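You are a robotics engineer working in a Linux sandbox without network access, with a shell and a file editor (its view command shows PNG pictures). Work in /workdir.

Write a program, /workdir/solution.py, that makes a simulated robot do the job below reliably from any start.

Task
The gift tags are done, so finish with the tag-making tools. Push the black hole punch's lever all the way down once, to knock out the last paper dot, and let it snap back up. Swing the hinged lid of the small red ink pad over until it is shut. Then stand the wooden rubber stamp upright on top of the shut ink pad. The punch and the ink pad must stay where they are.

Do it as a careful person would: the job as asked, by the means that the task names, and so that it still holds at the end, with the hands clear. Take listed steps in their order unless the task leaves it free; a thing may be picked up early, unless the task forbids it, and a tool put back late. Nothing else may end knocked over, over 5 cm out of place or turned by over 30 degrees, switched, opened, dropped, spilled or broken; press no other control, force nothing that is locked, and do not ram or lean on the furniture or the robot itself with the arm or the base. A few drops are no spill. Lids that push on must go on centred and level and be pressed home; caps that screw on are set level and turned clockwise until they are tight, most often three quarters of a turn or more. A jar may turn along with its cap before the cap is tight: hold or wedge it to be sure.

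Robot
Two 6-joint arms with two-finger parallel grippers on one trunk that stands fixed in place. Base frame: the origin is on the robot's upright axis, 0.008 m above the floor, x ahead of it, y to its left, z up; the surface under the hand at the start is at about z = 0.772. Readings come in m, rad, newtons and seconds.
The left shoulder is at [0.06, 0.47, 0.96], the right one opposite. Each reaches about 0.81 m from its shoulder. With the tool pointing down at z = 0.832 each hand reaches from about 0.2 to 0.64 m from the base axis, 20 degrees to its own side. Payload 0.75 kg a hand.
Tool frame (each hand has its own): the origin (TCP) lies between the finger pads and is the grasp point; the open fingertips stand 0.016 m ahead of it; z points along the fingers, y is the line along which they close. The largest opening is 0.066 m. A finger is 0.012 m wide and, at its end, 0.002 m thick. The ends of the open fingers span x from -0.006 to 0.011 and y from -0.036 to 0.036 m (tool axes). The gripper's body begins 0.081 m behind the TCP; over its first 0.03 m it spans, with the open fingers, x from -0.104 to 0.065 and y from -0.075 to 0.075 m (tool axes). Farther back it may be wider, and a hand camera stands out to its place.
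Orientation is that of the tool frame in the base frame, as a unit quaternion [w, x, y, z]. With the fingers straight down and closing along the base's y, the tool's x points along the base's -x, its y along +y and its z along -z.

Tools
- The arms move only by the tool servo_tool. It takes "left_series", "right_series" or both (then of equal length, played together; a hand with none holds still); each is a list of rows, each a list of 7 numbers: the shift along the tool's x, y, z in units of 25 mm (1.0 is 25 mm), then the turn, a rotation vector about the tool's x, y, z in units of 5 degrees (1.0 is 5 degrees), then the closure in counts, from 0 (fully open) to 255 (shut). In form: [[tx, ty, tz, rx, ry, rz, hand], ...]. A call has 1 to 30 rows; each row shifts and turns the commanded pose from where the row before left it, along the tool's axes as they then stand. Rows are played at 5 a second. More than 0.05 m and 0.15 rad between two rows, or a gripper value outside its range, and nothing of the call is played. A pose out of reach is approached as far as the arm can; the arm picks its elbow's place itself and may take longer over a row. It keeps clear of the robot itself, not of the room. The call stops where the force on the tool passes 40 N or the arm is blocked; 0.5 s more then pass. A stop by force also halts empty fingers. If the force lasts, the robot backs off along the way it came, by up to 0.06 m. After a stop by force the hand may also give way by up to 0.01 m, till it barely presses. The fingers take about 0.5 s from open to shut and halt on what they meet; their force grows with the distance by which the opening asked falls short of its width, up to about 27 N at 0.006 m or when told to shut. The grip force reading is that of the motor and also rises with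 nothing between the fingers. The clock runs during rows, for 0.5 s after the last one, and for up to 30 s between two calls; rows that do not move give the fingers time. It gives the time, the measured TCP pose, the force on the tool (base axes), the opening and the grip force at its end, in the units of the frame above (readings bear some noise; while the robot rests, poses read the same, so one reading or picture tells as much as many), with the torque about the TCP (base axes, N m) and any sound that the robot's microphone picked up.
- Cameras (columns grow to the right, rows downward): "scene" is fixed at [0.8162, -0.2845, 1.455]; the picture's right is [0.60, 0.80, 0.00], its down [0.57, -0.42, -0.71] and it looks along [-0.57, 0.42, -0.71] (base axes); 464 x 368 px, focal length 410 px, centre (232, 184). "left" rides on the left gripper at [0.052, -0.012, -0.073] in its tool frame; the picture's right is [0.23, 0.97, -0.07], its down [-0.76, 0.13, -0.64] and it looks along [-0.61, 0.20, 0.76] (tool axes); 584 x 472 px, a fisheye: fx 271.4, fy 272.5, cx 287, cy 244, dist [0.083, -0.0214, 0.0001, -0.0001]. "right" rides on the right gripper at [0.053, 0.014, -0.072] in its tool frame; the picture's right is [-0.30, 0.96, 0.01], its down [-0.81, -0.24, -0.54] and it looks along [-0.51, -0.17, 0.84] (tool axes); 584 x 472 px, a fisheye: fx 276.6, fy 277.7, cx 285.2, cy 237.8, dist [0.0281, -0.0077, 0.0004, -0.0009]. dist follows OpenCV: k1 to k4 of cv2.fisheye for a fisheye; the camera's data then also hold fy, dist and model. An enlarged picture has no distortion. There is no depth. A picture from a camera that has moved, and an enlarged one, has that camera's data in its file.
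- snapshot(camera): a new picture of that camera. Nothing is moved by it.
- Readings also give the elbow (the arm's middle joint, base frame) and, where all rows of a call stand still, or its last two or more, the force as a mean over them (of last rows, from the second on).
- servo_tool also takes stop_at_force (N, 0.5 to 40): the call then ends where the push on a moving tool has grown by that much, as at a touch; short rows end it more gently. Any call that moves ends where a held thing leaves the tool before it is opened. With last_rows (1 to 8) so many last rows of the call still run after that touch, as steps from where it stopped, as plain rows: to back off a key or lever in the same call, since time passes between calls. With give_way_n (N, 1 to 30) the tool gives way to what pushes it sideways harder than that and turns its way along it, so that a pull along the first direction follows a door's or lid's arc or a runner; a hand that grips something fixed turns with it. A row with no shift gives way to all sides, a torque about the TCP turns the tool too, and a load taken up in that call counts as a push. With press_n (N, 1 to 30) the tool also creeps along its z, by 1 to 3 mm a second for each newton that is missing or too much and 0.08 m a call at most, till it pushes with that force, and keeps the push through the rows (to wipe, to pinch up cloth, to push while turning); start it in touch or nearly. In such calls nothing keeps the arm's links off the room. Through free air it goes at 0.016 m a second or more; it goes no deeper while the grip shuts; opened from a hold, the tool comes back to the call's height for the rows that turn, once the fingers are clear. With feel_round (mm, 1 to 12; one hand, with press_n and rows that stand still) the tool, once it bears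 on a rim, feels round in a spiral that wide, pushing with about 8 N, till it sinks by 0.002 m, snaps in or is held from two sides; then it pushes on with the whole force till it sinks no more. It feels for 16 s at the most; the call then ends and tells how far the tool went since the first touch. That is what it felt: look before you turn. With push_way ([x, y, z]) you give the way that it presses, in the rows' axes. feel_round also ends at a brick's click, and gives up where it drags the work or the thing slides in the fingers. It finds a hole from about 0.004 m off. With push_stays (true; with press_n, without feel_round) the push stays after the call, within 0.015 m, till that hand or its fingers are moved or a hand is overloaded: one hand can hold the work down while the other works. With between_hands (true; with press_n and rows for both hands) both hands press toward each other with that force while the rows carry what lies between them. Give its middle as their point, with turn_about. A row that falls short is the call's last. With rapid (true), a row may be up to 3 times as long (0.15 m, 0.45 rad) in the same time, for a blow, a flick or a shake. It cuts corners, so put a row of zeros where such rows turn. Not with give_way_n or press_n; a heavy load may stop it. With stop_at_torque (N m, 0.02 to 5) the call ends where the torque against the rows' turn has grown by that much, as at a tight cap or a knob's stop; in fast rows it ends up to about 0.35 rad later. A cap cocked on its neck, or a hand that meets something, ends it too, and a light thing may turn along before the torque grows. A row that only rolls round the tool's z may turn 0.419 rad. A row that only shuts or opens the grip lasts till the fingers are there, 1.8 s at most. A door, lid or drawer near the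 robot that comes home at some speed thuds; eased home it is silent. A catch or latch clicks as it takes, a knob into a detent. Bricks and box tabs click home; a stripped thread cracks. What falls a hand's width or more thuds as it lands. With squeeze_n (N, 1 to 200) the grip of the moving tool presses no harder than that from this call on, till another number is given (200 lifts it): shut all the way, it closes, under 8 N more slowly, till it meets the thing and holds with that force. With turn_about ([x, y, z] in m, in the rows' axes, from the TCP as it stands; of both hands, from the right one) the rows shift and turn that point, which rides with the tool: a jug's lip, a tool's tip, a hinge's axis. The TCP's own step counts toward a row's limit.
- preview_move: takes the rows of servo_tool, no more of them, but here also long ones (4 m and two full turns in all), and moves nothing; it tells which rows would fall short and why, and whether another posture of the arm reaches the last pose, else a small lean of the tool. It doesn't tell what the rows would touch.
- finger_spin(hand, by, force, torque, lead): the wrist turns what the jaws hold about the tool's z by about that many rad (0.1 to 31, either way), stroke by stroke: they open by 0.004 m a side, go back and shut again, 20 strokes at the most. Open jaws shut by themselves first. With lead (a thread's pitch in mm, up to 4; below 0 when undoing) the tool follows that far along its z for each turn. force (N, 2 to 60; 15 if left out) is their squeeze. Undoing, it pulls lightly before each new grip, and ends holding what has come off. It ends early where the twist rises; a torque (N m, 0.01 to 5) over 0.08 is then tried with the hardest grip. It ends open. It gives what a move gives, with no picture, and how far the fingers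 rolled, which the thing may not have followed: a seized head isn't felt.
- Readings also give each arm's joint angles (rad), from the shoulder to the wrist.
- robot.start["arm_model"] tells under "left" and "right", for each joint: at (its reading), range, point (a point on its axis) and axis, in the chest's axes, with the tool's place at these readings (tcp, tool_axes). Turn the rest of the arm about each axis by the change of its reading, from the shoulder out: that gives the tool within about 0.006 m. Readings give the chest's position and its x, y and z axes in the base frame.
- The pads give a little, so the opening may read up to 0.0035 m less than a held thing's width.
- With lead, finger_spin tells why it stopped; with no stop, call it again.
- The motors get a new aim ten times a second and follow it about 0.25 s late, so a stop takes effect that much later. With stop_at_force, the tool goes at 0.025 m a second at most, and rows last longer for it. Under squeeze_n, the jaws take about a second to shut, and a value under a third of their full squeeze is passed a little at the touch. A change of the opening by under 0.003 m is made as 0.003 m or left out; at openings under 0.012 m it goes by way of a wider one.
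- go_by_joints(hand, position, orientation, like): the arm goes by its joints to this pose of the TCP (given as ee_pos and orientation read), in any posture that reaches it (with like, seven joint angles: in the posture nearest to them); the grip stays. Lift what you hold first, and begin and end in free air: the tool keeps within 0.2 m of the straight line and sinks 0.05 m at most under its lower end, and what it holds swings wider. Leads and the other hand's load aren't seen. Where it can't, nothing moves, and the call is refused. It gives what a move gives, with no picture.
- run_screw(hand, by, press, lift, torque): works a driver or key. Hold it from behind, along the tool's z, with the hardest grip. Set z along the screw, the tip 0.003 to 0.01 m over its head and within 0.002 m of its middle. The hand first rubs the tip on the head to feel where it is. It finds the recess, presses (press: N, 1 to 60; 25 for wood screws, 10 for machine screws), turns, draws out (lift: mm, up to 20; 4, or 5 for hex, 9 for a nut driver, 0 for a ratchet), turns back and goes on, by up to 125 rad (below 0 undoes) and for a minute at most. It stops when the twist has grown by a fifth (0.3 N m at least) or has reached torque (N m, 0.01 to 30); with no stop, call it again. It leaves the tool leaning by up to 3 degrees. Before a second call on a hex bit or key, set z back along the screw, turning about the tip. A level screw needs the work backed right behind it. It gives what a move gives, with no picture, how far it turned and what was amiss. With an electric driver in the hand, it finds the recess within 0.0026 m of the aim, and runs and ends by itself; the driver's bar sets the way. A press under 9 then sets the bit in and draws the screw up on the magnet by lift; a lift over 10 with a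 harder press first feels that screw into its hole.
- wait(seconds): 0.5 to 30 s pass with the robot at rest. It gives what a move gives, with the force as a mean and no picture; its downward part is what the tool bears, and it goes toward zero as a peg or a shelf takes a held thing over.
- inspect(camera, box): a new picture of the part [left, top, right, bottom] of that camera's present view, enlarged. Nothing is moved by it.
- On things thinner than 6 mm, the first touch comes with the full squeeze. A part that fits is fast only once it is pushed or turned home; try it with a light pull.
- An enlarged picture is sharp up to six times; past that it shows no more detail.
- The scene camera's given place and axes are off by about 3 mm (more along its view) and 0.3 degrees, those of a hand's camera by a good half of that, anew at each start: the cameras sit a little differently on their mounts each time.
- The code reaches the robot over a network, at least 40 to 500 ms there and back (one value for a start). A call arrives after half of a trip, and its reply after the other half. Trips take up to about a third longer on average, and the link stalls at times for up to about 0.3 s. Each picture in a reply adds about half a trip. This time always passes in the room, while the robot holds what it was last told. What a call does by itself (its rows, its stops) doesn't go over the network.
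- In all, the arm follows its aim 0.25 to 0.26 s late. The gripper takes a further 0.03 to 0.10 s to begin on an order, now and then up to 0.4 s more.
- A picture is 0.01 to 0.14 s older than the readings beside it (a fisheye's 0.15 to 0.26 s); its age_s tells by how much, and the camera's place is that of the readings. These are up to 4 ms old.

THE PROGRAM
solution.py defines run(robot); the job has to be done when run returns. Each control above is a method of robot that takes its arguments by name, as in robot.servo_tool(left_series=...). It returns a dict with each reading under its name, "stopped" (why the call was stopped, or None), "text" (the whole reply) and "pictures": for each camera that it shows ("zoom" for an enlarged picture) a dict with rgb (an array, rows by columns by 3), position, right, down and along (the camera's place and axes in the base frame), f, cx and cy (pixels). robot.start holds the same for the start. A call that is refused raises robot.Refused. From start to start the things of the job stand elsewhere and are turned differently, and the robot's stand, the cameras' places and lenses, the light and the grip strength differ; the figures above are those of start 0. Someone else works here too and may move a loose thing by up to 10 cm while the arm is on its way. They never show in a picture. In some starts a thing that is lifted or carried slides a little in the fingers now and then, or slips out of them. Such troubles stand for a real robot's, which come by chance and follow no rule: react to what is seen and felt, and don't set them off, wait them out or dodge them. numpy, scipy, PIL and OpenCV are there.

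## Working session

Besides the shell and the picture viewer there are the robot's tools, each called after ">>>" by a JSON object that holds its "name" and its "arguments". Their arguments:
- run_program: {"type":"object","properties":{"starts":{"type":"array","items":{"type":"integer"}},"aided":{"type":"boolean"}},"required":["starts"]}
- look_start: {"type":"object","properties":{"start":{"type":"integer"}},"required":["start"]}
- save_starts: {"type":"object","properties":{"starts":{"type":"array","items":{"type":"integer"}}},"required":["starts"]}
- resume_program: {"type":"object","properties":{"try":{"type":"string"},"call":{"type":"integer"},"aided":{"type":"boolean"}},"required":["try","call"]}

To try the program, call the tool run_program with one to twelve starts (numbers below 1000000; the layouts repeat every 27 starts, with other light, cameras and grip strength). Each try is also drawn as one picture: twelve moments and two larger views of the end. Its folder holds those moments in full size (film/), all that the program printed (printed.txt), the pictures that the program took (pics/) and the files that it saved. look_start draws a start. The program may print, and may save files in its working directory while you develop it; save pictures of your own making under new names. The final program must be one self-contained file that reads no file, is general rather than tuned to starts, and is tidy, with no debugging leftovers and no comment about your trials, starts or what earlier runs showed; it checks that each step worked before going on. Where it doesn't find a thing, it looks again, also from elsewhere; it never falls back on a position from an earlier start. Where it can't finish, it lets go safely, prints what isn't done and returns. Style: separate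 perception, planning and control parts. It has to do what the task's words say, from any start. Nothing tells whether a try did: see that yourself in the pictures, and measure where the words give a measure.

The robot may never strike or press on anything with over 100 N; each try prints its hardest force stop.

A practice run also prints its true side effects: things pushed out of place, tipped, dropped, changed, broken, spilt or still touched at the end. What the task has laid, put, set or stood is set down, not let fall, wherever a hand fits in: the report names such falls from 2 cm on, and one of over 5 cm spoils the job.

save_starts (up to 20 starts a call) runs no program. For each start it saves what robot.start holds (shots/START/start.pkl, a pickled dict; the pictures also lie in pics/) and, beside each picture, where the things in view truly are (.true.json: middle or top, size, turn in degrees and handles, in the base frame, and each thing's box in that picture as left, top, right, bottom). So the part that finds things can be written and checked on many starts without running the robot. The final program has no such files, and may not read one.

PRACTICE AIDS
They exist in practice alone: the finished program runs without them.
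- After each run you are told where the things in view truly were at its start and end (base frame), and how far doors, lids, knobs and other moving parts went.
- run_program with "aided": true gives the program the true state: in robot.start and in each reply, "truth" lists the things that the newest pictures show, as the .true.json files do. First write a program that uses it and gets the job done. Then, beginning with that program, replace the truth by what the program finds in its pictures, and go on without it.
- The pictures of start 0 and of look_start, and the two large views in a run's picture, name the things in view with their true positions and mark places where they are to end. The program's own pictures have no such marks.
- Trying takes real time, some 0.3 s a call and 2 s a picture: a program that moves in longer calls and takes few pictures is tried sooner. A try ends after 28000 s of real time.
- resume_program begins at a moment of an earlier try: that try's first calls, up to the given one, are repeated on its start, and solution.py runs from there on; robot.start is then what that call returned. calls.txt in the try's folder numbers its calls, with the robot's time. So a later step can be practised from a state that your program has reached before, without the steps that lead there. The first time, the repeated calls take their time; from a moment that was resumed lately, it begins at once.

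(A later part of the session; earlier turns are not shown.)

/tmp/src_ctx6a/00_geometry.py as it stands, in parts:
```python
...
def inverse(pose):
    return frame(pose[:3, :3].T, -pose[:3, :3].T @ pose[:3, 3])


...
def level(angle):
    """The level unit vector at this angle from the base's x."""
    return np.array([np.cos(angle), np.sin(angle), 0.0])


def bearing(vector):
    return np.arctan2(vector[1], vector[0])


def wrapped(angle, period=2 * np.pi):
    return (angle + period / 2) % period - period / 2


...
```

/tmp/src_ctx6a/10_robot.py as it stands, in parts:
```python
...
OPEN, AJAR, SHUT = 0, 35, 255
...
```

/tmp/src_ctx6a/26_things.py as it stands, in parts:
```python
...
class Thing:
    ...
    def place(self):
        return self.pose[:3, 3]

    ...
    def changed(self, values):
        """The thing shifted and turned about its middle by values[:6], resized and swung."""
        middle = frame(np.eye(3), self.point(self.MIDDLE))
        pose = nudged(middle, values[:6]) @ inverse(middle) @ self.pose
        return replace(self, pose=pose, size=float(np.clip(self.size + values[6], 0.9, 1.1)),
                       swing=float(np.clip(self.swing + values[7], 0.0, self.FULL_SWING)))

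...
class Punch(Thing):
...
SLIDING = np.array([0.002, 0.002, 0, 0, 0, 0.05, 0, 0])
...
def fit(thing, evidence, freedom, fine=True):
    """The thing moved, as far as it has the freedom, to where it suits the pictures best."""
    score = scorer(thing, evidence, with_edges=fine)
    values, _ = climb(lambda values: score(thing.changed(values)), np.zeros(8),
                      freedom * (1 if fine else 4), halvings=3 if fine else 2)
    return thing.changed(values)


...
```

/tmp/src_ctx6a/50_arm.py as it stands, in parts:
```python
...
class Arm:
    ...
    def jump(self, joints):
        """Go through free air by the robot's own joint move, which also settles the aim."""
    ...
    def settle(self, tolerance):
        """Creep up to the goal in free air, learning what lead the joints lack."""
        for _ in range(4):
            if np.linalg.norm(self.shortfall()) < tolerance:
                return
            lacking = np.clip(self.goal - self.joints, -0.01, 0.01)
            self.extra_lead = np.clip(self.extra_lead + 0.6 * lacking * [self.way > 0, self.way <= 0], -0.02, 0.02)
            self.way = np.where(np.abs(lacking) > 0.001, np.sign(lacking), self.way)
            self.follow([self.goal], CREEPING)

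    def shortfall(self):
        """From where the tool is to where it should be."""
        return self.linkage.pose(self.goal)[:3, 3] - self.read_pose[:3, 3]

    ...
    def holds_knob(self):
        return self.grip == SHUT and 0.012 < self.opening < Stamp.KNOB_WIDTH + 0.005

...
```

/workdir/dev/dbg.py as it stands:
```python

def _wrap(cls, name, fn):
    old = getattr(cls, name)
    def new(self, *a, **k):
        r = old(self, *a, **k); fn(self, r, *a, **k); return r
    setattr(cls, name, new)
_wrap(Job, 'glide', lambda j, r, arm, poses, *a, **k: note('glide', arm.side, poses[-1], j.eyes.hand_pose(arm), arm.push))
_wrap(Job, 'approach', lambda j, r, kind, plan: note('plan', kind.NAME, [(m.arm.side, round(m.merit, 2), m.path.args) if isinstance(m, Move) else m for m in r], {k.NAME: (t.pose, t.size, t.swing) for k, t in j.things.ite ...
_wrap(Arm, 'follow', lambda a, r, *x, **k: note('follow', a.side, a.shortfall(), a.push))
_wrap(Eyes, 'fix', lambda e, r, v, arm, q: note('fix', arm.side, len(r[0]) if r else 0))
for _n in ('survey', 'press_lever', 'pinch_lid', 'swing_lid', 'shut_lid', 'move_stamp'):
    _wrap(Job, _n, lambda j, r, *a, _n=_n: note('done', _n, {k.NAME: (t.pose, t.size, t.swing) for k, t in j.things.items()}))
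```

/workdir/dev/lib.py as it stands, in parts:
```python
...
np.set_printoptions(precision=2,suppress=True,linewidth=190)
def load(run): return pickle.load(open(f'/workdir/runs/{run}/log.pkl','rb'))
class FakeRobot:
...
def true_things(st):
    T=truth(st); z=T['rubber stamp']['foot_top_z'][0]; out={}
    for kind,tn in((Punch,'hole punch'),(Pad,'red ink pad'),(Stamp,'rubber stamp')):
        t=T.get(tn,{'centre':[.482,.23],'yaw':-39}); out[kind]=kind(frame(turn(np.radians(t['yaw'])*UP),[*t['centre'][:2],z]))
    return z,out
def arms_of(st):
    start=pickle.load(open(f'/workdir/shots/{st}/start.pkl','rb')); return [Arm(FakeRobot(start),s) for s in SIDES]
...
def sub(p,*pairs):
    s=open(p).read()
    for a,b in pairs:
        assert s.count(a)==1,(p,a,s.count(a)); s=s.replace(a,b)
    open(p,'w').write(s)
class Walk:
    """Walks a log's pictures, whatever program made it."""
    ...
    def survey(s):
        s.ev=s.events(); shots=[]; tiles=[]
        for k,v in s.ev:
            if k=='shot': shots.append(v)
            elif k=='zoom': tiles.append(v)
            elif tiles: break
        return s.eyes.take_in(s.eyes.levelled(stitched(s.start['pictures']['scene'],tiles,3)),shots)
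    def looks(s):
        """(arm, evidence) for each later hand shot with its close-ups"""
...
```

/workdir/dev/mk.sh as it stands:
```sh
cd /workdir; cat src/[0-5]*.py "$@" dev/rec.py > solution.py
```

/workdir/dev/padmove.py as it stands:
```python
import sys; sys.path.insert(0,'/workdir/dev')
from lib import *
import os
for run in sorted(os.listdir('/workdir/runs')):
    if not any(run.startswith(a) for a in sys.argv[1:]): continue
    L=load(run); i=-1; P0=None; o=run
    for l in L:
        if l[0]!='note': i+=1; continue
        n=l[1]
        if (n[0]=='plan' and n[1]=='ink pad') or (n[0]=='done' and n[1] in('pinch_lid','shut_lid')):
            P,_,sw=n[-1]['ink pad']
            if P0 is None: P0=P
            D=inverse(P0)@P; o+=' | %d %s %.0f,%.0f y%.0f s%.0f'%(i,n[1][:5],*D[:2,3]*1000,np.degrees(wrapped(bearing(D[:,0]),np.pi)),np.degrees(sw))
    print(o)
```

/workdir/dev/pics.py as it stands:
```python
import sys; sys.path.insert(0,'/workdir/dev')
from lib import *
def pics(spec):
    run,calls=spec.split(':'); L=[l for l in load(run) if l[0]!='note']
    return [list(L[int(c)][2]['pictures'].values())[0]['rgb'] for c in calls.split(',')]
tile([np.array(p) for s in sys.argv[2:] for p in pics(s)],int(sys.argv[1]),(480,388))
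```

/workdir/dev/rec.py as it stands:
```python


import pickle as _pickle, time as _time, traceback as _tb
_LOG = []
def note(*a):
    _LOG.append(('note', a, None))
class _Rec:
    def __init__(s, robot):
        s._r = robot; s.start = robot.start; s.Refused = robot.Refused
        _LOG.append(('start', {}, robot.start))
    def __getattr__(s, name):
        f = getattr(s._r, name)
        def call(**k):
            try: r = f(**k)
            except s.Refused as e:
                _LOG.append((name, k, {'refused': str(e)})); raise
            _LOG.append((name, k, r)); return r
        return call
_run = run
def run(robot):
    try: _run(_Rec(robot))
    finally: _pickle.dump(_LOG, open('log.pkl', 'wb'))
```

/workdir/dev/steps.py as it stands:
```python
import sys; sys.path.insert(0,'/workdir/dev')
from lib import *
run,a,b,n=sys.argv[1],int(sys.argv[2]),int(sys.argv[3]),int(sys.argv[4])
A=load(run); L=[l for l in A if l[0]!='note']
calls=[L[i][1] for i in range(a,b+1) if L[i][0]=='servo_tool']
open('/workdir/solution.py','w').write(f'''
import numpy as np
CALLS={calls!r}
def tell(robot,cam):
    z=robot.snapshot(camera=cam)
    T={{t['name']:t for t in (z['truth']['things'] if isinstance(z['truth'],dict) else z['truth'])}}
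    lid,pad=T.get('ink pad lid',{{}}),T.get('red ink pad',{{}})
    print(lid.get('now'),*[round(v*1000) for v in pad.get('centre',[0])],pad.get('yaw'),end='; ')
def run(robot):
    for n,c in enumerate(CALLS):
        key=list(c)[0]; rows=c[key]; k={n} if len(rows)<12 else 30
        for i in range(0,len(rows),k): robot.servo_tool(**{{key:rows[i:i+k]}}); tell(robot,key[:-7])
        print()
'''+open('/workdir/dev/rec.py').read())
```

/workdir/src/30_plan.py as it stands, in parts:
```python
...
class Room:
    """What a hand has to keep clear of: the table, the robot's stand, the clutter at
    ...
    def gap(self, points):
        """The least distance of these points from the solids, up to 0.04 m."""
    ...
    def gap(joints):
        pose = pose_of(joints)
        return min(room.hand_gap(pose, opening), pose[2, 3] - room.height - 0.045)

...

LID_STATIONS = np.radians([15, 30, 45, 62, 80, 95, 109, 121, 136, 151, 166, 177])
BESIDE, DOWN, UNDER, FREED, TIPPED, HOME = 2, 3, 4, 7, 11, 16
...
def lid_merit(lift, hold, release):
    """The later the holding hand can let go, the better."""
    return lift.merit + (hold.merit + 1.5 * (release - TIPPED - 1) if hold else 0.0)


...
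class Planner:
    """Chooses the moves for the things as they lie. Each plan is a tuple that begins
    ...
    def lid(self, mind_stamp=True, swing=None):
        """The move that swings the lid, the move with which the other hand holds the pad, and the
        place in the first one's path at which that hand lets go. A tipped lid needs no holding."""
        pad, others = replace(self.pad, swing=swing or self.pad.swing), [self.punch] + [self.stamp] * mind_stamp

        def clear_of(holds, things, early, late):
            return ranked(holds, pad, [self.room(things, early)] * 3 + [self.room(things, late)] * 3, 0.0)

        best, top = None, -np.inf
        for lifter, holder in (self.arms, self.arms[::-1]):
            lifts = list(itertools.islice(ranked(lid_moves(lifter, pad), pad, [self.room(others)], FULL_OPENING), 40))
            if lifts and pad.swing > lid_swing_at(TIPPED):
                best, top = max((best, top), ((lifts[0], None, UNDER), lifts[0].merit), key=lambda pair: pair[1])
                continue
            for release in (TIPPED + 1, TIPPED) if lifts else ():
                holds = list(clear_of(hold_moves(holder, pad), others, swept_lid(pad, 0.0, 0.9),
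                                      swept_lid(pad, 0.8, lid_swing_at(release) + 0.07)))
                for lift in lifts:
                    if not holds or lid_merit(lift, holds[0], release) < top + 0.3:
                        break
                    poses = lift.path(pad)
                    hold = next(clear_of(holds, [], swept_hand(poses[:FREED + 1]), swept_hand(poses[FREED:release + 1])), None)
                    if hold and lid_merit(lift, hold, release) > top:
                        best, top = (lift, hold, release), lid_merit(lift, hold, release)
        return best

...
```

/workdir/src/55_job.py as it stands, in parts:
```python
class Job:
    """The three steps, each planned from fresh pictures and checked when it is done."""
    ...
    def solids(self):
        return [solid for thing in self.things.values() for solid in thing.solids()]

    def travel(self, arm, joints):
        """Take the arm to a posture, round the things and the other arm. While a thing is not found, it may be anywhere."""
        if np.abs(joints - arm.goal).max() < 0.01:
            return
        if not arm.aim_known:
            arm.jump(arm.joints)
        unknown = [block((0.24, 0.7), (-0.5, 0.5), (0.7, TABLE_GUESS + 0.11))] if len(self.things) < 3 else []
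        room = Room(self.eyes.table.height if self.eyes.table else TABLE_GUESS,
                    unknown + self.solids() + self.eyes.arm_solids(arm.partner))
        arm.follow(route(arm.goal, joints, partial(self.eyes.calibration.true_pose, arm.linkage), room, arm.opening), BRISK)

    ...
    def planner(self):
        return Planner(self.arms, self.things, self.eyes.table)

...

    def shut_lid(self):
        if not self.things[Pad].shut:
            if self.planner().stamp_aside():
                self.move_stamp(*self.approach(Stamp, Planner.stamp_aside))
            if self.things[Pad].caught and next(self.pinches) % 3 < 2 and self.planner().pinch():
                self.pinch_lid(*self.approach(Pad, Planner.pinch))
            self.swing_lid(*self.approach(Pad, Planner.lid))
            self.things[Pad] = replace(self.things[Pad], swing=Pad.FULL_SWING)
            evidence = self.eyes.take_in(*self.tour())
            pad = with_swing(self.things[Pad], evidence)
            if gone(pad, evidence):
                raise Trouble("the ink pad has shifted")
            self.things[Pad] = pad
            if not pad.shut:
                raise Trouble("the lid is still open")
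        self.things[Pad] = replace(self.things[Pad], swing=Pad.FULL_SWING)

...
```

```bash
cd /workdir && python dev/padmove.py 041; cat dev/tl.py; python dev/tl.py 041_start134 20 112 | cut -c1-170
```

```text
041_start1028 | 52 ink p 0,0 y-0 s0 | 74 pinch -0,-0 y0 s20 | 78 ink p -1,-2 y-1 s20 | 135 shut_ -2,-2 y-2 s180
041_start134 | 50 ink p 0,0 y0 s0 | 80 pinch -0,0 y0 s20 | 84 ink p 2,1 y4 s20 | 138 shut_ 5,-16 y16 s180
041_start51 | 51 ink p 0,0 y0 s0 | 77 pinch 0,0 y0 s20 | 81 ink p -1,-2 y-4 s20 | 134 shut_ 0,-2 y-8 s180
041_start5555 | 49 ink p 0,0 y0 s0 | 75 pinch 0,-0 y0 s20 | 81 ink p -2,1 y-1 s20 | 133 shut_ -3,-1 y1 s180
041_start67 | 49 ink p 0,0 y0 s0 | 71 pinch -0,-0 y-1 s13 | 75 ink p 1,-1 y2 s13 | 131 shut_ 5,-4 y5 s180
041_start77777 | 51 ink p 0,0 y0 s0 | 81 pinch 0,-0 y0 s20 | 87 ink p 2,1 y-0 s20 | 142 shut_ 3,-1 y5 s180
import sys; sys.path.insert(0,'/workdir/dev')
from lib import *
def timeline(run,a=0,b=9999):
    L=load(run); i=0
    for k,l in enumerate(L):
        if l[0]=='note':
            if a<=i<=b+1:
                n=l[1]
                if n[0]=='follow': print(f'   short {n[2]*1000} push {n[3]:.0f}',end='')
                elif n[0]=='fix': print(f'   fix {n[2]}',end='')
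                elif n[0]=='done': print(f'\n== {n[1]}',end='')
                elif n[0]=='plan': print(f'\n== plan {n[1]}',[m[:2] for m in n[2] if isinstance(m,tuple)],end='')
                elif n[0]!='glide': print('  ',n,end='')
            continue
        if a<=i<=b and l[0]!='start':
            r=l[2]
            if 'refused' in r: print(f'\n{i} {l[0]} REFUSED {r["refused"]}',end='')
            elif l[0] in('servo_tool','go_by_joints'):
                s=l[1].get('hand') or [x[:-7] for x in l[1] if x.endswith('series')][0]
                f=np.array(r.get(s+'_mean force',r[s+'_force']))
                snd=[x for x in r['text'].split('\n') if 'heard' in x]
                print(f'\n{i} t{r["t"]:.0f} {s[0]} n{len(l[1].get(s+"_series",[]))} z{r[s+"_ee_pos"][2]*1000:.1f} F{np.round(f).astype(int)} w{r[s+"_grip_width"]*1000:.0f}',r['stopped'] or '',*snd,end='')
            else: print(f'\n{i} {l[0]} {l[1].get("camera")}',end='')
        i+=1
    print()
if __name__=='__main__': timeline(sys.argv[1],*map(int,sys.argv[2:]))

20 t41 r n17 z981.2 F[14  8  2] w66    short [ 0.1  0.1 -1.2] push 0
21 snapshot right
22 t44 r n11 z1039.1 F[9 7 4] w66    short [ 0.1  -0.3   0.89] push 0
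23 inspect scene
24 inspect scene
25 inspect scene
26 inspect scene
27 inspect scene
28 inspect scene
29 inspect scene   fix 645   fix 393   fix 453   fix 544   fix 735   fix 381   fix 374   fix 437   fix 646   fix 396   fix 453   fix 551   fix 735   fix 384   fix 374   f
== survey
30 t67 l n16 z929.7 F[-18  14  -4] w66    short [ 0.57  0.28 -0.16] push 0
31 snapshot left
32 inspect scene   fix 376
33 inspect scene
== plan hole punch [('left', np.float64(-0.2))]
34 t70 l n3 z929.7 F[-9  7  0] w0 
35 t73 l n9 z877.5 F[-1  1  4] w0    short [ 0.29 -1.03 -0.07] push 0
36 t76 l n13 z856.7 F[ 0  2 17] w0    short [ 2.03 -0.57 -5.48] push 8
37 t77 l n4 z854.9 F[-2  2 20] w0    short [ 2.43 -0.27 -3.68] push 11
38 t79 l n4 z853.5 F[-13  12  17] w0    short [ 2.93 -0.37 -2.28] push 14
39 t80 l n4 z853.2 F[ 0  1 24] w0    short [ 3.03 -0.37 -1.98] push 17
40 t82 l n4 z853.2 F[-10   9  23] w0    short [ 2.93 -0.37 -1.98] push 20
41 t83 l n4 z853.2 F[-17  14  24] w0    short [ 2.93 -0.37 -1.98] push 23
42 t85 l n4 z853.3 F[-19  17  26] w0    short [ 2.83 -0.37 -2.08] push 26
43 t87 l n9 z929.3 F[ 1 -1 -8] w0    short [ 0.25 -0.24  0.07] push 0
44 t89 l n3 z932.6 F[ 8 -6 -5] w66 
== press_lever
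45 snapshot left
46 inspect scene   fix 383
47 t102 l n21 z874.4 F[-12  18   2] w66    short [ 0.32  1.47 -0.61] push 0
48 snapshot left
49 inspect scene   fix 56
50 inspect scene
== plan ink pad [('left', np.float64(-9.02))]
51 t104 l n3 z874.3 F[-10  17   3] w57 
52 t107 l n10 z826.9 F[-3  5  8] w57    short [ 1.48 -0.22 -2.02] push 0
53 t108 l n4 z827.3 F[-13  15   9] w57    short [ 0.98  0.78 -2.42] push 0
54 t110 l n4 z827.3 F[-15  16  11] w57    short [ 0.98  0.88 -2.42] push 0
55 t111 l n4 z825.7 F[-15  17  10] w57    short [ 0.28  2.38 -0.82] push 0
56 t113 l n4 z826.4 F[ 10 -20  -7] w56    short [-0.02  2.28 -1.52] push 0
57 snapshot left
58 inspect scene   fix 0
59 t115 l n4 z826.5 F[ 11 -21  -9] w56    short [-0.01  2.03 -1.62] push 0
60 t116 l n4 z826.5 F[-7  7  6] w56    short [-0.01  1.03 -1.62] push 0
61 t118 l n4 z826.1 F[-9  9  8] w56    short [-0.21  0.53 -1.22] push 0
62 t119 l n4 z824.3 F[-1 -6  9] w56    short [0.49 0.93 0.58] push 0
63 t120 l n4 z825.5 F[ 10 -18  -8] w56    short [ 0.39 -1.07 -0.62] push 0
64 t122 l n6 z820.4 F[-4 -3 13] w57    short [ 0.21  1.32 -5.67] push 0
65 t124 l n4 z818.7 F[-10   2  14] w56    short [ 0.51  1.52 -3.97] push 0
66 t125 l n4 z817.2 F[-14  10  15] w56    short [ 0.71  1.12 -2.47] push 0
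67 t126 l n4 z815.0 F[-18  16  15] w56    short [ 1.21  1.62 -0.27] push 0
68 t128 l n4 z815.1 F[-9  0 14] w56    short [ 1.01  1.62 -0.37] push 0
69 t129 l n3 z815.1 F[-10   1  14] w51 
70 t136 l n30 z824.4 F[-10  17  13] w51 
71 t138 l n5 z825.1 F[-10  17  13] w51    short [-0.66  0.19  0.61] push 4
72 t139 l n4 z825.3 F[  7 -12   9] w51    short [-0.26  0.19  0.41] push 0
73 t140 l n3 z825.7 F[-3  6 10] w57 
74 t145 l n19 z833.2 F[ 14 -21  -8] w57    short [-0.34 -0.79  1.62] push 0
75 snapshot left
76 inspect scene   fix 0
77 t148 l n7 z868.8 F[ 14 -24  -7] w57    short [-0.15 -1.14  0.06] push 0
78 t149 l n3 z867.9 F[  9 -14  -7] w66 
79 snapshot left
80 inspect scene   fix 34
== pinch_lid
81 t160 l n29 z885.1 F[-12  12   4] w66    short [-3.53 -7.82 13.23] push 0
82 snapshot left
83 inspect scene   fix 163
84 inspect scene
== plan ink pad [('left', np.float64(-4.91)), ('right', np.float64(-1.7))]
85 t163 r n3 z1039.0 F[7 8 2] w0 
86 t168 r n25 z866.8 F[-18  -7   4] w0    short [-0.03 -0.11 -0.11] push 0
87 snapshot right   fix 118
88 t171 r n9 z824.7 F[-17 -11   5] w0    short [ 0.57  0.21 -0.34] push 0
89 t173 r n5 z817.4 F[-16 -10   6] w0    short [ 0.73 -0.12 -0.96] push 0
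90 t175 r n6 z817.2 F[-7 -4 12] w0    short [-1.77 -1.72 -0.76] push 10
91 t178 l n13 z828.1 F[ 2 -2  5] w66    short [1.88 0.07 9.93] push 0
92 t179 l n4 z837.3 F[ 12 -15  -8] w66    short [-0.32 -0.53  0.73] push 0
93 snapshot left
94 inspect scene   fix 68
95 t182 l n6 z823.4 F[-3  4  7] w66    short [ 0.42 -2.17  6.54] push 0
96 t183 l n4 z830.0 F[ 7 -9 -8] w66    short [ 0.52 -0.17 -0.06] push 0
97 t187 l n13 z841.4 F[  0   0 -10] w66    short [-3.36 -8.25  4.97] push 0
98 snapshot left
99 inspect scene   fix 89
100 t193 l n22 z861.3 F[-14  20   3] w66    short [ 0.33 -2.99  6.83] push 0
101 t194 r n4 z817.3 F[-5 -2  4] w0    short [-1.57 -2.02 -0.86] push 0
102 t197 r n10 z860.6 F[17 10 -7] w0    short [-0.07 -1.04 -3.44] push 0
103 t204 r n30 z1039.2 F[9 7 2] w0 
104 t204 r n1 z1039.2 F[9 7 3] w0    short [ 0.6  -0.7   0.79] push 0
105 t207 r n3 z1039.6 F[ 0 -1 -1] w66 
106 t214 l n30 z853.9 F[-15  23   2] w66 
107 t221 l n30 z839.4 F[-6  9  5] w66 
108 t221 l n1 z839.4 F[-6  9  6] w66    short [ 0.82 -4.13  3.18] push 0
109 t223 l n4 z839.7 F[-1  2  5] w66    short [-0.47 -0.84  1.39] push 0
110 t224 l n4 z839.6 F[-4  6  6] w66    short [-0.36 -0.74 -0.  ] push 0
111 t226 l n4 z839.6 F[-3  6  6] w66    short [-0.45 -0.55 -1.49] push 0
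112 t229 l n12 z911.6 F[ 2  0 -8] w66    short [ 1.63 -2.3   0.45] push 0
== swing_lid
```

```bash
cd /workdir && python dev/pics.py 3 041_start134:57,58,75,76,83,93,94,98,99
```

```text
(no output)
```

View /workdir/v/a.png

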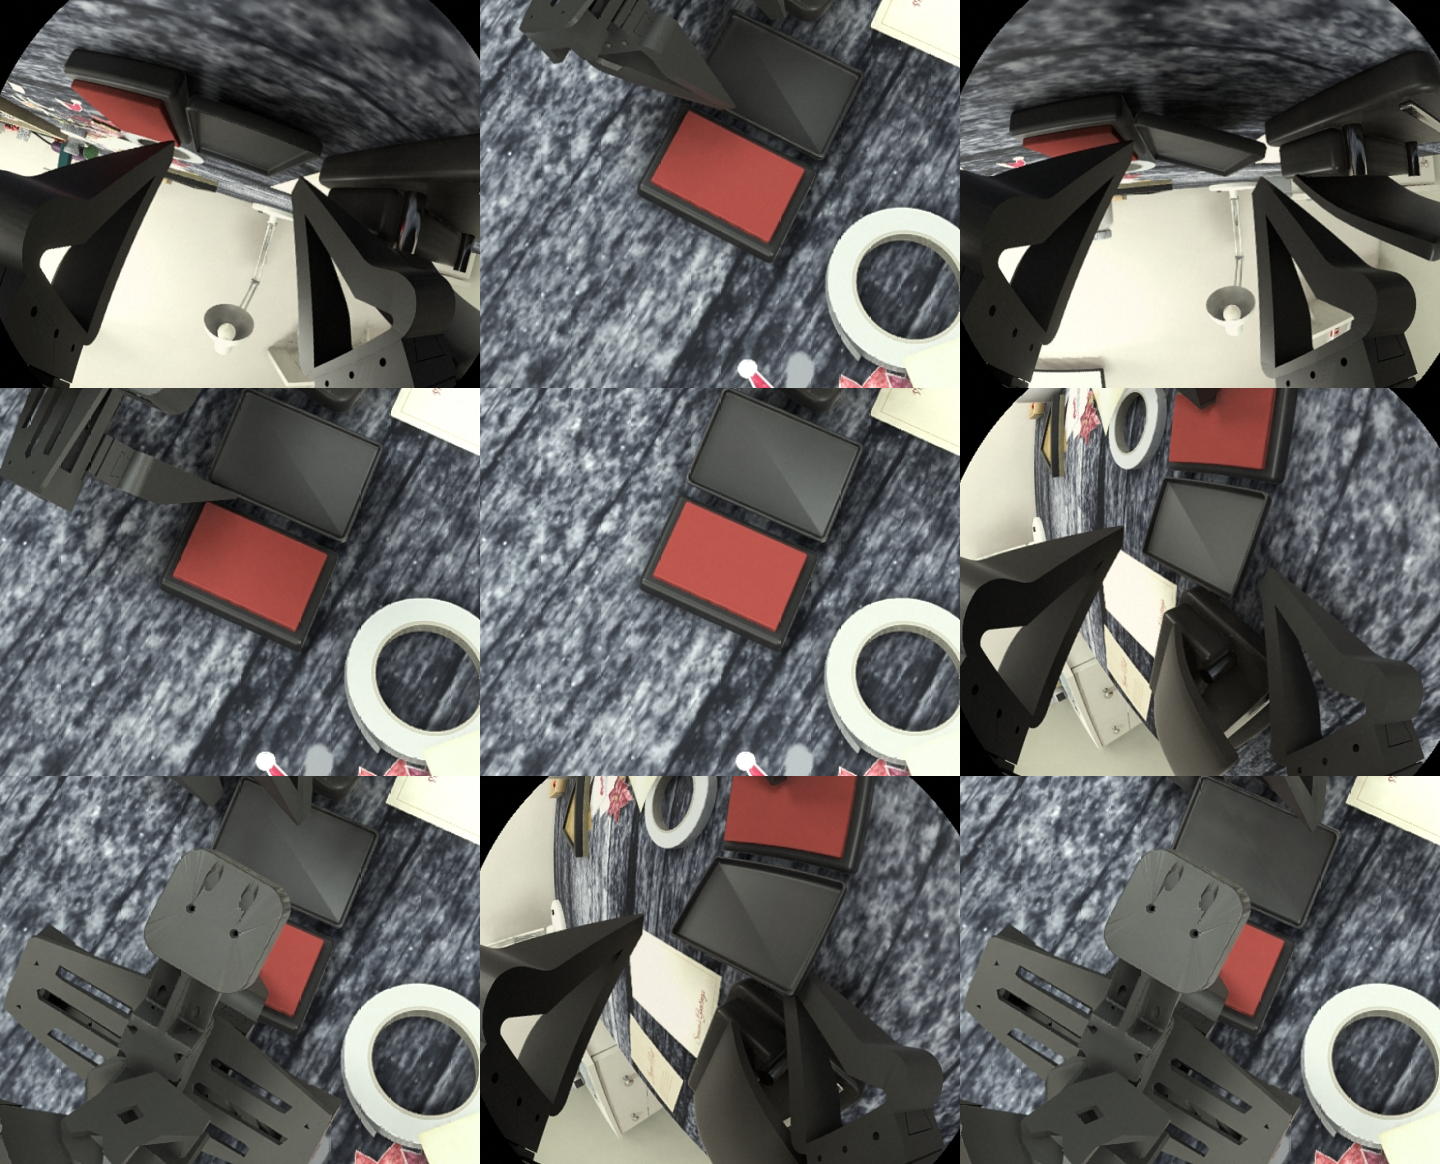

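```bash
cd /workdir && python dev/steps.py 041_start134 97 112 7 && sed -i 's/k=7 if len(rows)<12 else 30/k=8/' solution.py && sed -i "s/print(lid.get('now'),/print(lid.get('now'),'P',round(T.get('hole punch',{}).get('centre',[0])[0]*1000),'|',/" solution.py && python - <<'EOF'
import re
s=open('/workdir/solution.py').read()
s=s.replace("k=8","k=8 if key[0]=='l' else 30")
open('/workdir/solution.py','w').write(s)
EOF
```

```text
(no output)
```

>>> {"name": "resume_program", "arguments": {"try": "041_start134", "call": 96, "aided": true}}

```text
start 134: the program ran to its end; ended at 238 s after 48 calls; force stops 0; side effects: none; picture: runs/042_start134/film.png
truly, at the start (base frame, m): hole punch lever middle [0.484, 0.134, 0.842], turned to -0.0 degrees (shut 0.0, open 16.0); ink pad lid middle [0.533, 0.026, 0.797], turned to -0.0 degrees (shut 0.0, open 180.0); rubber stamp middle [0.469, -0.225, 0.825], turned 145.0 degrees; red ink pad middle [0.532, -0.03, 0.794], turned -1.0 degrees; fox card middle [0.573, -0.177, 0.787], turned -34.0 degrees; paper hat cutout middle [0.593, -0.12, 0.787], turned 103.0 degrees; frosted paper sprig middle [0.62, -0.195, 0.787], turned 39.0 degrees; hole punch middle [0.494, 0.132, 0.805], turned -102.0 degrees; plywood sledge shape middle [0.637, -0.105, 0.789], turned 64.0 degrees; paper poinsettia middle [0.64, -0.102, 0.787], turned 56.0 degrees; paper baubles cutout middle [0.649, -0.142, 0.788], turned -136.0 degrees; foam tape roll middle [0.632, -0.037, 0.791], turned -96.0 degrees; paper deer cutout middle [0.641, -0.216, 0.787], turned 17.0 degrees; paper poinsettia middle [0.659, -0.089, 0.787], turned -21.0 degrees; paper snowball cutout middle [0.669, -0.131, 0.787], turned 5.0 degrees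; paper poinsettia middle [0.671, -0.111, 0.787], turned -8.0 degrees
truly, at the end (base frame, m): hole punch lever middle [0.492, 0.134, 0.842], turned to -0.0 degrees (shut 0.0, open 16.0); ink pad lid middle [0.535, -0.041, 0.802], turned to 180.0 degrees (shut 0.0, open 180.0); rubber stamp middle [0.469, -0.225, 0.825], turned 145.0 degrees; red ink pad middle [0.536, -0.042, 0.794], turned 15.0 degrees; foam tape roll middle [0.632, -0.037, 0.791], turned -96.0 degrees; paper hat cutout middle [0.593, -0.12, 0.787], turned 103.0 degrees; plywood sledge shape middle [0.637, -0.105, 0.789], turned 64.0 degrees; paper poinsettia middle [0.64, -0.102, 0.787], turned 56.0 degrees; paper poinsettia middle [0.659, -0.089, 0.787], turned -21.0 degrees; fox card middle [0.573, -0.177, 0.787], turned -34.0 degrees; hole punch middle [0.502, 0.132, 0.805], turned -100.0 degrees; paper baubles cutout middle [0.649, -0.142, 0.788], turned -136.0 degrees; paper poinsettia middle [0.671, -0.111, 0.787], turned -8.0 degrees; paper snowball cutout middle [0.669, -0.131, 0.787], turned 5.0 degrees; small paper poinsettia middle [0.678, -0.132, 0.788], turned 82.0 degrees; frosted paper sprig middle [0.62, -0.195, 0.787], turned 39.0 degrees
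truly, parts that move: hole punch lever turns from 0 (shut) to 16 (open) degrees: -0 at the start, -0 to 16 on the way, -0 at the end; ink pad lid turns from 0 (shut) to 180 (open) degrees: -0 at the start, -0 to 180 on the way, 180 at the end
28.6 P 502 | 534 -29 794 3.0; 36.5 P 502 | 534 -29 794 2.0; 
71.0 P 502 | 534 -29 794 2.0; 108.8 P 502 | 534 -29 794 2.0; 123.0 P 502 | 534 -29 794 2.0; 
123.1 P 502 | 534 -29 794 2.0; 
123.2 P 502 | 534 -29 794 2.0; 
123.3 P 502 | 534 -29 794 2.0; 
123.3 P 502 | 534 -29 794 2.0; 
123.3 P 502 | 534 -29 794 2.0; 
124.4 P 502 | 535 -32 794 5.0; 126.0 P 502 | 535 -35 794 8.0; 128.8 P 502 | 535 -38 794 11.0; 130.3 P 502 | 536 -41 794 14.0; 
142.0 P 502 | 536 -41 794 14.0; 160.6 P 502 | 536 -42 794 15.0; 177.2 P 502 | 536 -42 794 15.0; 180.0 P 502 | 536 -42 794 15.0; 
180.0 P 502 | 536 -42 794 15.0; 
180.0 P 502 | 537 -43 794 15.0; 
180.0 P 502 | 537 -43 794 15.0; 
180.0 P 502 | 537 -43 794 15.0; 
180.0 P 502 | 536 -42 794 15.0; 180.0 P 502 | 536 -42 794 15.0;
```

```bash
cd /workdir && cat > dev/an29.py <<'EOF'
import sys; sys.path.insert(0,'/workdir/dev')
from lib import *
import os
R=[]
for run in sorted(os.listdir('/workdir/runs')):
    if run<sys.argv[1]: continue
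    try: L=load(run)
    except Exception: continue
    p=None
    for l in L:
        if l[0]!='note': continue
        n=l[1]
        if n[0]=='plan' and n[1]=='ink pad' and len(n[2])==3: p=n
        if n[0]=='done' and n[1]=='shut_lid' and p:
            D=inverse(p[-1]['ink pad'][0])@n[-1]['ink pad'][0]; a=p[2][0][2]
            R.append((p[2][2],'%s L%d rel%d e%.0f,%.0f sk%.0f ln%.0f: %.0f,%.0f y%.0f'%(run.replace('start',''),int(run.split('start')[1])%27,p[2][2],*a[0][:2]*1000,np.degrees(a[2]),np.degrees(a[3]),*D[:2,3]*1000,np.degrees(wrapped(bearing(D[:,0]),np.pi)))))
R.sort()
for i in range(0,len(R),3): print(' | '.join(r[1] for r in R[i:i+3]))
EOF
python dev/an29.py 020
```

```text
023_41 L14 rel4 e-37,74 sk15 ln58: -0,1 y-3 | 021_16 L16 rel11 e22,83 sk0 ln58: 2,-2 y-3 | 021_11 L11 rel12 e0,83 sk0 ln58: 0,-3 y3
021_12 L12 rel12 e-22,83 sk0 ln58: -2,-0 y3 | 021_14 L14 rel12 e22,83 sk-30 ln58: -0,-2 y-4 | 021_17 L17 rel12 e0,83 sk15 ln58: 2,-0 y1
021_20 L20 rel12 e-22,83 sk0 ln58: -8,10 y-86 | 022_20 L20 rel12 e-22,83 sk0 ln58: -1,-1 y2 | 022_22 L22 rel12 e22,83 sk-45 ln58: -1,-3 y-4
022_23 L23 rel12 e-22,83 sk0 ln58: 0,-3 y3 | 022_26 L26 rel12 e-37,63 sk-15 ln44: 3,-0 y-4 | 022_3 L3 rel12 e-37,63 sk0 ln58: 5,2 y5
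022_8 L8 rel12 e-22,83 sk15 ln58: 0,-3 y3 | 023_23 L23 rel12 e-22,83 sk0 ln58: 0,-3 y2 | 023_25 L25 rel12 e-22,83 sk-15 ln58: -2,-1 y0
023_45 L18 rel12 e37,74 sk15 ln58: -0,0 y-2 | 023_49 L22 rel12 e22,83 sk-15 ln58: 1,-3 y-4 | 027_15 L15 rel12 e22,83 sk30 ln51: 0,-3 y-3
027_17 L17 rel12 e0,83 sk30 ln58: 1,-2 y1 | 027_24 L24 rel12 e37,74 sk0 ln58: 0,2 y2 | 027_3 L3 rel12 e-37,63 sk0 ln58: 0,-2 y6
027_41 L14 rel12 e37,74 sk15 ln58: -1,-0 y-1 | 030_107 L26 rel12 e-37,63 sk-15 ln44: 0,-1 y1 | 030_26 L26 rel12 e-37,63 sk-15 ln44: 1,2 y-1
030_31 L4 rel12 e-37,74 sk30 ln58: -0,5 y-2 | 030_40 L13 rel12 e-37,69 sk15 ln58: 3,1 y3 | 031_1001 L2 rel12 e37,74 sk0 ln58: -0,-2 y-1
031_20502 L9 rel12 e-37,74 sk-15 ln58: 1,2 y0 | 031_333333 L18 rel12 e37,74 sk15 ln58: 0,-2 y0 | 031_470004 L15 rel12 e22,83 sk30 ln44: 3,-5 y-4
031_765432 L9 rel12 e-37,74 sk-15 ln58: 1,-2 y-0 | 031_98765 L26 rel12 e-37,63 sk-15 ln44: 0,-0 y-2 | 041_1028 L2 rel12 e37,74 sk15 ln58: -1,-0 y-1
041_134 L26 rel12 e-37,63 sk-15 ln44: 2,-17 y13 | 041_51 L24 rel12 e37,74 sk0 ln58: 2,0 y-4 | 041_5555 L20 rel12 e-22,83 sk0 ln58: -2,-2 y3
041_67 L13 rel12 e-37,69 sk15 ln58: 4,-3 y3 | 041_77777 L17 rel12 e-22,83 sk15 ln58: 0,-3 y5
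```

```bash
cd /workdir && cat > /tmp/e2.py <<'EOF'
import sys; sys.path.insert(0,'/workdir/dev')
from lib import sub
sub('/workdir/src/30_plan.py',
('109, 121, 136, 151, 166, 177','109, 121, 134, 149, 164, 177'),
('1.5 * (release - TIPPED - 1)','1.5 * (release - TIPPED - 2)'),
('(TIPPED + 1, TIPPED) if lifts','(TIPPED + 2, TIPPED + 1, TIPPED) if lifts'))
EOF
python /tmp/e2.py; cat > dev/an30.py <<'EOF'
import sys; sys.path.insert(0,'/workdir/dev')
from lib import *
from multiprocessing import Pool
class Tb: 
    def __init__(s,z): s.height=z
def one(st):
    z,T=true_things(st); arms=arms_of(st); P=Planner(arms,T,Tb(z)); o=f'{st:2d}'; t=time.time()
    lift,hold,rel=P.lid(True,0.35) or P.lid(False,0.35); a=lift.path.args
    return o+' %s rel%d m%4.1f e%3.0f,%.0f sk%3.0f ln%.0f h%4.1f %4.0f %.0f %4.0f %2.0fs'%(lift.arm.side[0],rel,lift.merit,*a[0][:2]*1000,*np.degrees(a[2:4]),hold.merit,*np.degrees(wrapped(np.array(hold.path.args))),time.time()-t)
if __name__=='__main__':
    R=Pool(2).map(one,range(27),1)
    for i in range(0,27,2): print(' | '.join(R[i:i+2]))
EOF
export OMP_NUM_THREADS=1 OPENBLAS_NUM_THREADS=1; timeout 570 python dev/an30.py
```

```text
 0 l rel12 m 0.0 e  0,83 sk  0 ln58 h-1.9   55 52   45  5s |  1 l rel13 m-1.4 e 22,83 sk-15 ln58 h-2.6   77 52   90  4s
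 2 l rel13 m-0.5 e 37,74 sk 15 ln58 h-3.0   81 52  -90  6s |  3 l rel13 m-1.4 e-37,69 sk  0 ln58 h-2.3   99 52   90  4s
 4 l rel13 m-1.8 e-37,74 sk 15 ln58 h-2.5  106 52   90  7s |  5 r rel12 m-0.7 e 37,74 sk-15 ln58 h-1.6   76 42   90  7s
 6 l rel12 m-0.1 e 22,83 sk  0 ln58 h-1.7   88 42  -90  5s |  7 l rel13 m 0.0 e  0,83 sk  0 ln58 h-3.0   66 52   90  5s
 8 r rel11 m-0.1 e-22,83 sk 15 ln58 h-2.6  174 32  -90  5s |  9 l rel13 m-1.2 e-37,74 sk-15 ln58 h-2.4   97 52   90  5s
10 l rel12 m-1.1 e  0,83 sk 15 ln44 h-2.3   43 52   90  5s | 11 l rel13 m 0.0 e  0,83 sk  0 ln58 h-2.3   82 52   90  6s
12 r rel12 m-0.4 e  0,83 sk  0 ln58 h-1.4   89 42  -90  7s | 13 l rel13 m-3.3 e-37,74 sk 15 ln58 h-2.6  106 52   90  6s
14 r rel13 m-3.0 e 22,83 sk-30 ln58 h-3.1  116 52   90  3s | 15 l rel12 m-2.0 e 22,83 sk 30 ln44 h-1.4   67 52  -90  3s
16 r rel11 m-0.7 e-22,83 sk 15 ln58 h-3.3  164 32 -135  5s | 17 l rel13 m-0.9 e-22,83 sk 15 ln58 h-2.2   88 52   90  3s
18 r rel12 m-0.4 e 37,74 sk 15 ln58 h-3.3   62 32   45  7s | 19 r rel12 m-5.0 e  0,83 sk-45 ln44 h-1.7   72 52    0  3s
20 r rel11 m-0.0 e-22,83 sk  0 ln58 h-1.8  154 32  -45  5s | 21 l rel12 m-0.4 e 37,74 sk-15 ln58 h-2.4   36 42   45  5s
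22 r rel11 m-0.2 e 22,83 sk-15 ln58 h-1.9  161 52  -45  7s | 23 r rel12 m-0.0 e-22,83 sk  0 ln58 h-3.4  128 32  -45  5s
24 r rel13 m-0.4 e 37,74 sk  0 ln58 h-2.2   85 52   90  4s | 25 r rel12 m-0.3 e-22,83 sk-15 ln58 h-1.7  118 42  -90  3s
26 l rel12 m-4.8 e-37,63 sk-15 ln44 h-1.7   84 52    0  4s
```

```bash
cd /workdir && python - <<'EOF'
import sys; sys.path.insert(0,'/workdir/dev')
from lib import sub
sub('/workdir/src/30_plan.py',
('109, 121, 134, 149, 164, 177','109, 121, 136, 151, 166, 177'),
('1.5 * (release - TIPPED - 2)','1.5 * (release - TIPPED - 1)'),
('(TIPPED + 2, TIPPED + 1, TIPPED) if lifts','(TIPPED + 1, TIPPED) if lifts'))
EOF
cat > dev/an31.py <<'EOF'
import sys; sys.path.insert(0,'/workdir/dev')
from lib import *
w=Walk(sys.argv[1]); w.survey()
P,s,_=[n for n in w.notes if n[0]=='done'][0][-1]['hole punch']; p0=Punch(P,s)
for arm,ev in w.looks():
    if w.i>int(sys.argv[2]): break
    p=fit(fit(p0,ev,SLIDING,False),ev,SLIDING); print(w.i,((p.place-p0.place)[:2]*1000).round(1),end='; ')
EOF
OMP_NUM_THREADS=1 python dev/an31.py 041_start134 105
```

```text
Traceback (most recent call last):
  File "/workdir/dev/an31.py", line 4, in <module>
    P,s,_=[n for n in w.notes if n[0]=='done'][0][-1]['hole punch']; p0=Punch(P,s)
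          ~~~~~~~~~~~~~~~~~~~~~~~~~~~~~~~~~~~~^^^
IndexError: list index out of range
```

```bash
cd /workdir && sed -i "s/\[n for n in w.notes if n\[0\]=='done'\]/[l[1] for l in w.A if l[0]=='note' and l[1][0]=='done']/" dev/an31.py && OMP_NUM_THREADS=1 python dev/an31.py 041_start134 105
```

```text
34 [ 1.5 -1.8]; 47 [ 1.8 -1.8]; 51 [ 5.7 -2. ]; 59 [ 5.5 -0.5]; 77 [9.5 4.5]; 81 [14.5  1.8]; 85 [9.5 4.5]; 95 [10.   5.8]; 100 [ 13.7 -42.2]; 
```

```bash
cd /workdir && python - <<'EOF'
import sys; sys.path.insert(0,'/workdir/dev')
from lib import *
sub('/workdir/src/50_arm.py',
('''    def shortfall(self):
''','''    def unlearn(self):
        """Drop the lead that was learnt in another posture, or against a thing in the way."""
        self.extra_lead = np.zeros((2, 6))

    def shortfall(self):
'''),
('"""Creep up to the goal in free air, learning','"""Creep up to the goal, learning'))
sub('/workdir/src/55_job.py',
('''            arm.jump(arm.joints)
''','''            arm.jump(arm.joints)
        arm.unlearn()
'''))
import os
for run in sorted(os.listdir('/workdir/runs')):
    if run<'020': continue
    try: L=load(run); T=[l[1] for l in L if l[0]=='note' and l[1][:2]==('done','survey')][0][-1]
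    except Exception: continue
    z,R=true_things(int(run.split('start')[1])%27)
    d={k.NAME:round(np.linalg.norm((T[k.NAME][0][:3,3]-t.place)[:2])*1000) for k,t in R.items()}
    if max(d.values())>15: print(run,d)
EOF
```

```text
(no output)
```

```bash
cd /workdir && cat > dev/x_fault.py <<'EOF'

_init, _approach, _glide = Job.__init__, Job.approach, Job.glide
def _i(self, robot):
    _init(self, robot); self.rng = np.random.default_rng(int(np.array(robot.start['pictures']['scene']['rgb']).sum())); self.faults = set()
def _a(self, kind, plan):
    if MOVED and kind not in self.faults:
        self.faults.add(kind); real = self.things[kind]
        for _ in range(30):
            d = level(self.rng.uniform(0, 6.3)) * self.rng.uniform(0.04, 0.1)
            self.things[kind] = t = real.changed([*d, 0, 0, self.rng.uniform(-0.6, 0.6), 0, 0])
            if t.place[0] > 0.3 and Room(0, [s for k, o in self.things.items() if k is not kind for s in o.solids()]).gap(np.vstack(t.solids())) > 0.02 and plan(self.planner()):
                print('MOVED', kind.NAME, (d[:2] * 1000).round()); break
            self.things[kind] = real
    return _approach(self, kind, plan)
def _g(self, arm, poses, *a, **k):
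    if arm.holds_knob() and len(poses) == 8 and 'drop' not in self.faults and self.things[Pad].shut:
        self.faults.add('drop'); n = int(self.rng.integers(*DROP)); print('DROP', n)
        _glide(self, arm, poses[:n], *a, **k)
        arm.grip = OPEN
        _glide(self, arm, poses[min(n, 7):n + 1], *a, **k)
        arm.grip = SHUT; poses = poses[min(n + 1, 7):]
    return _glide(self, arm, poses, *a, **k)
Job.__init__, Job.approach, Job.glide = _i, _a, _g
MOVED, DROP = True, (5, 8)
EOF
bash dev/mk.sh dev/dbg.py dev/x_fault.py
```

```text
(no output)
```

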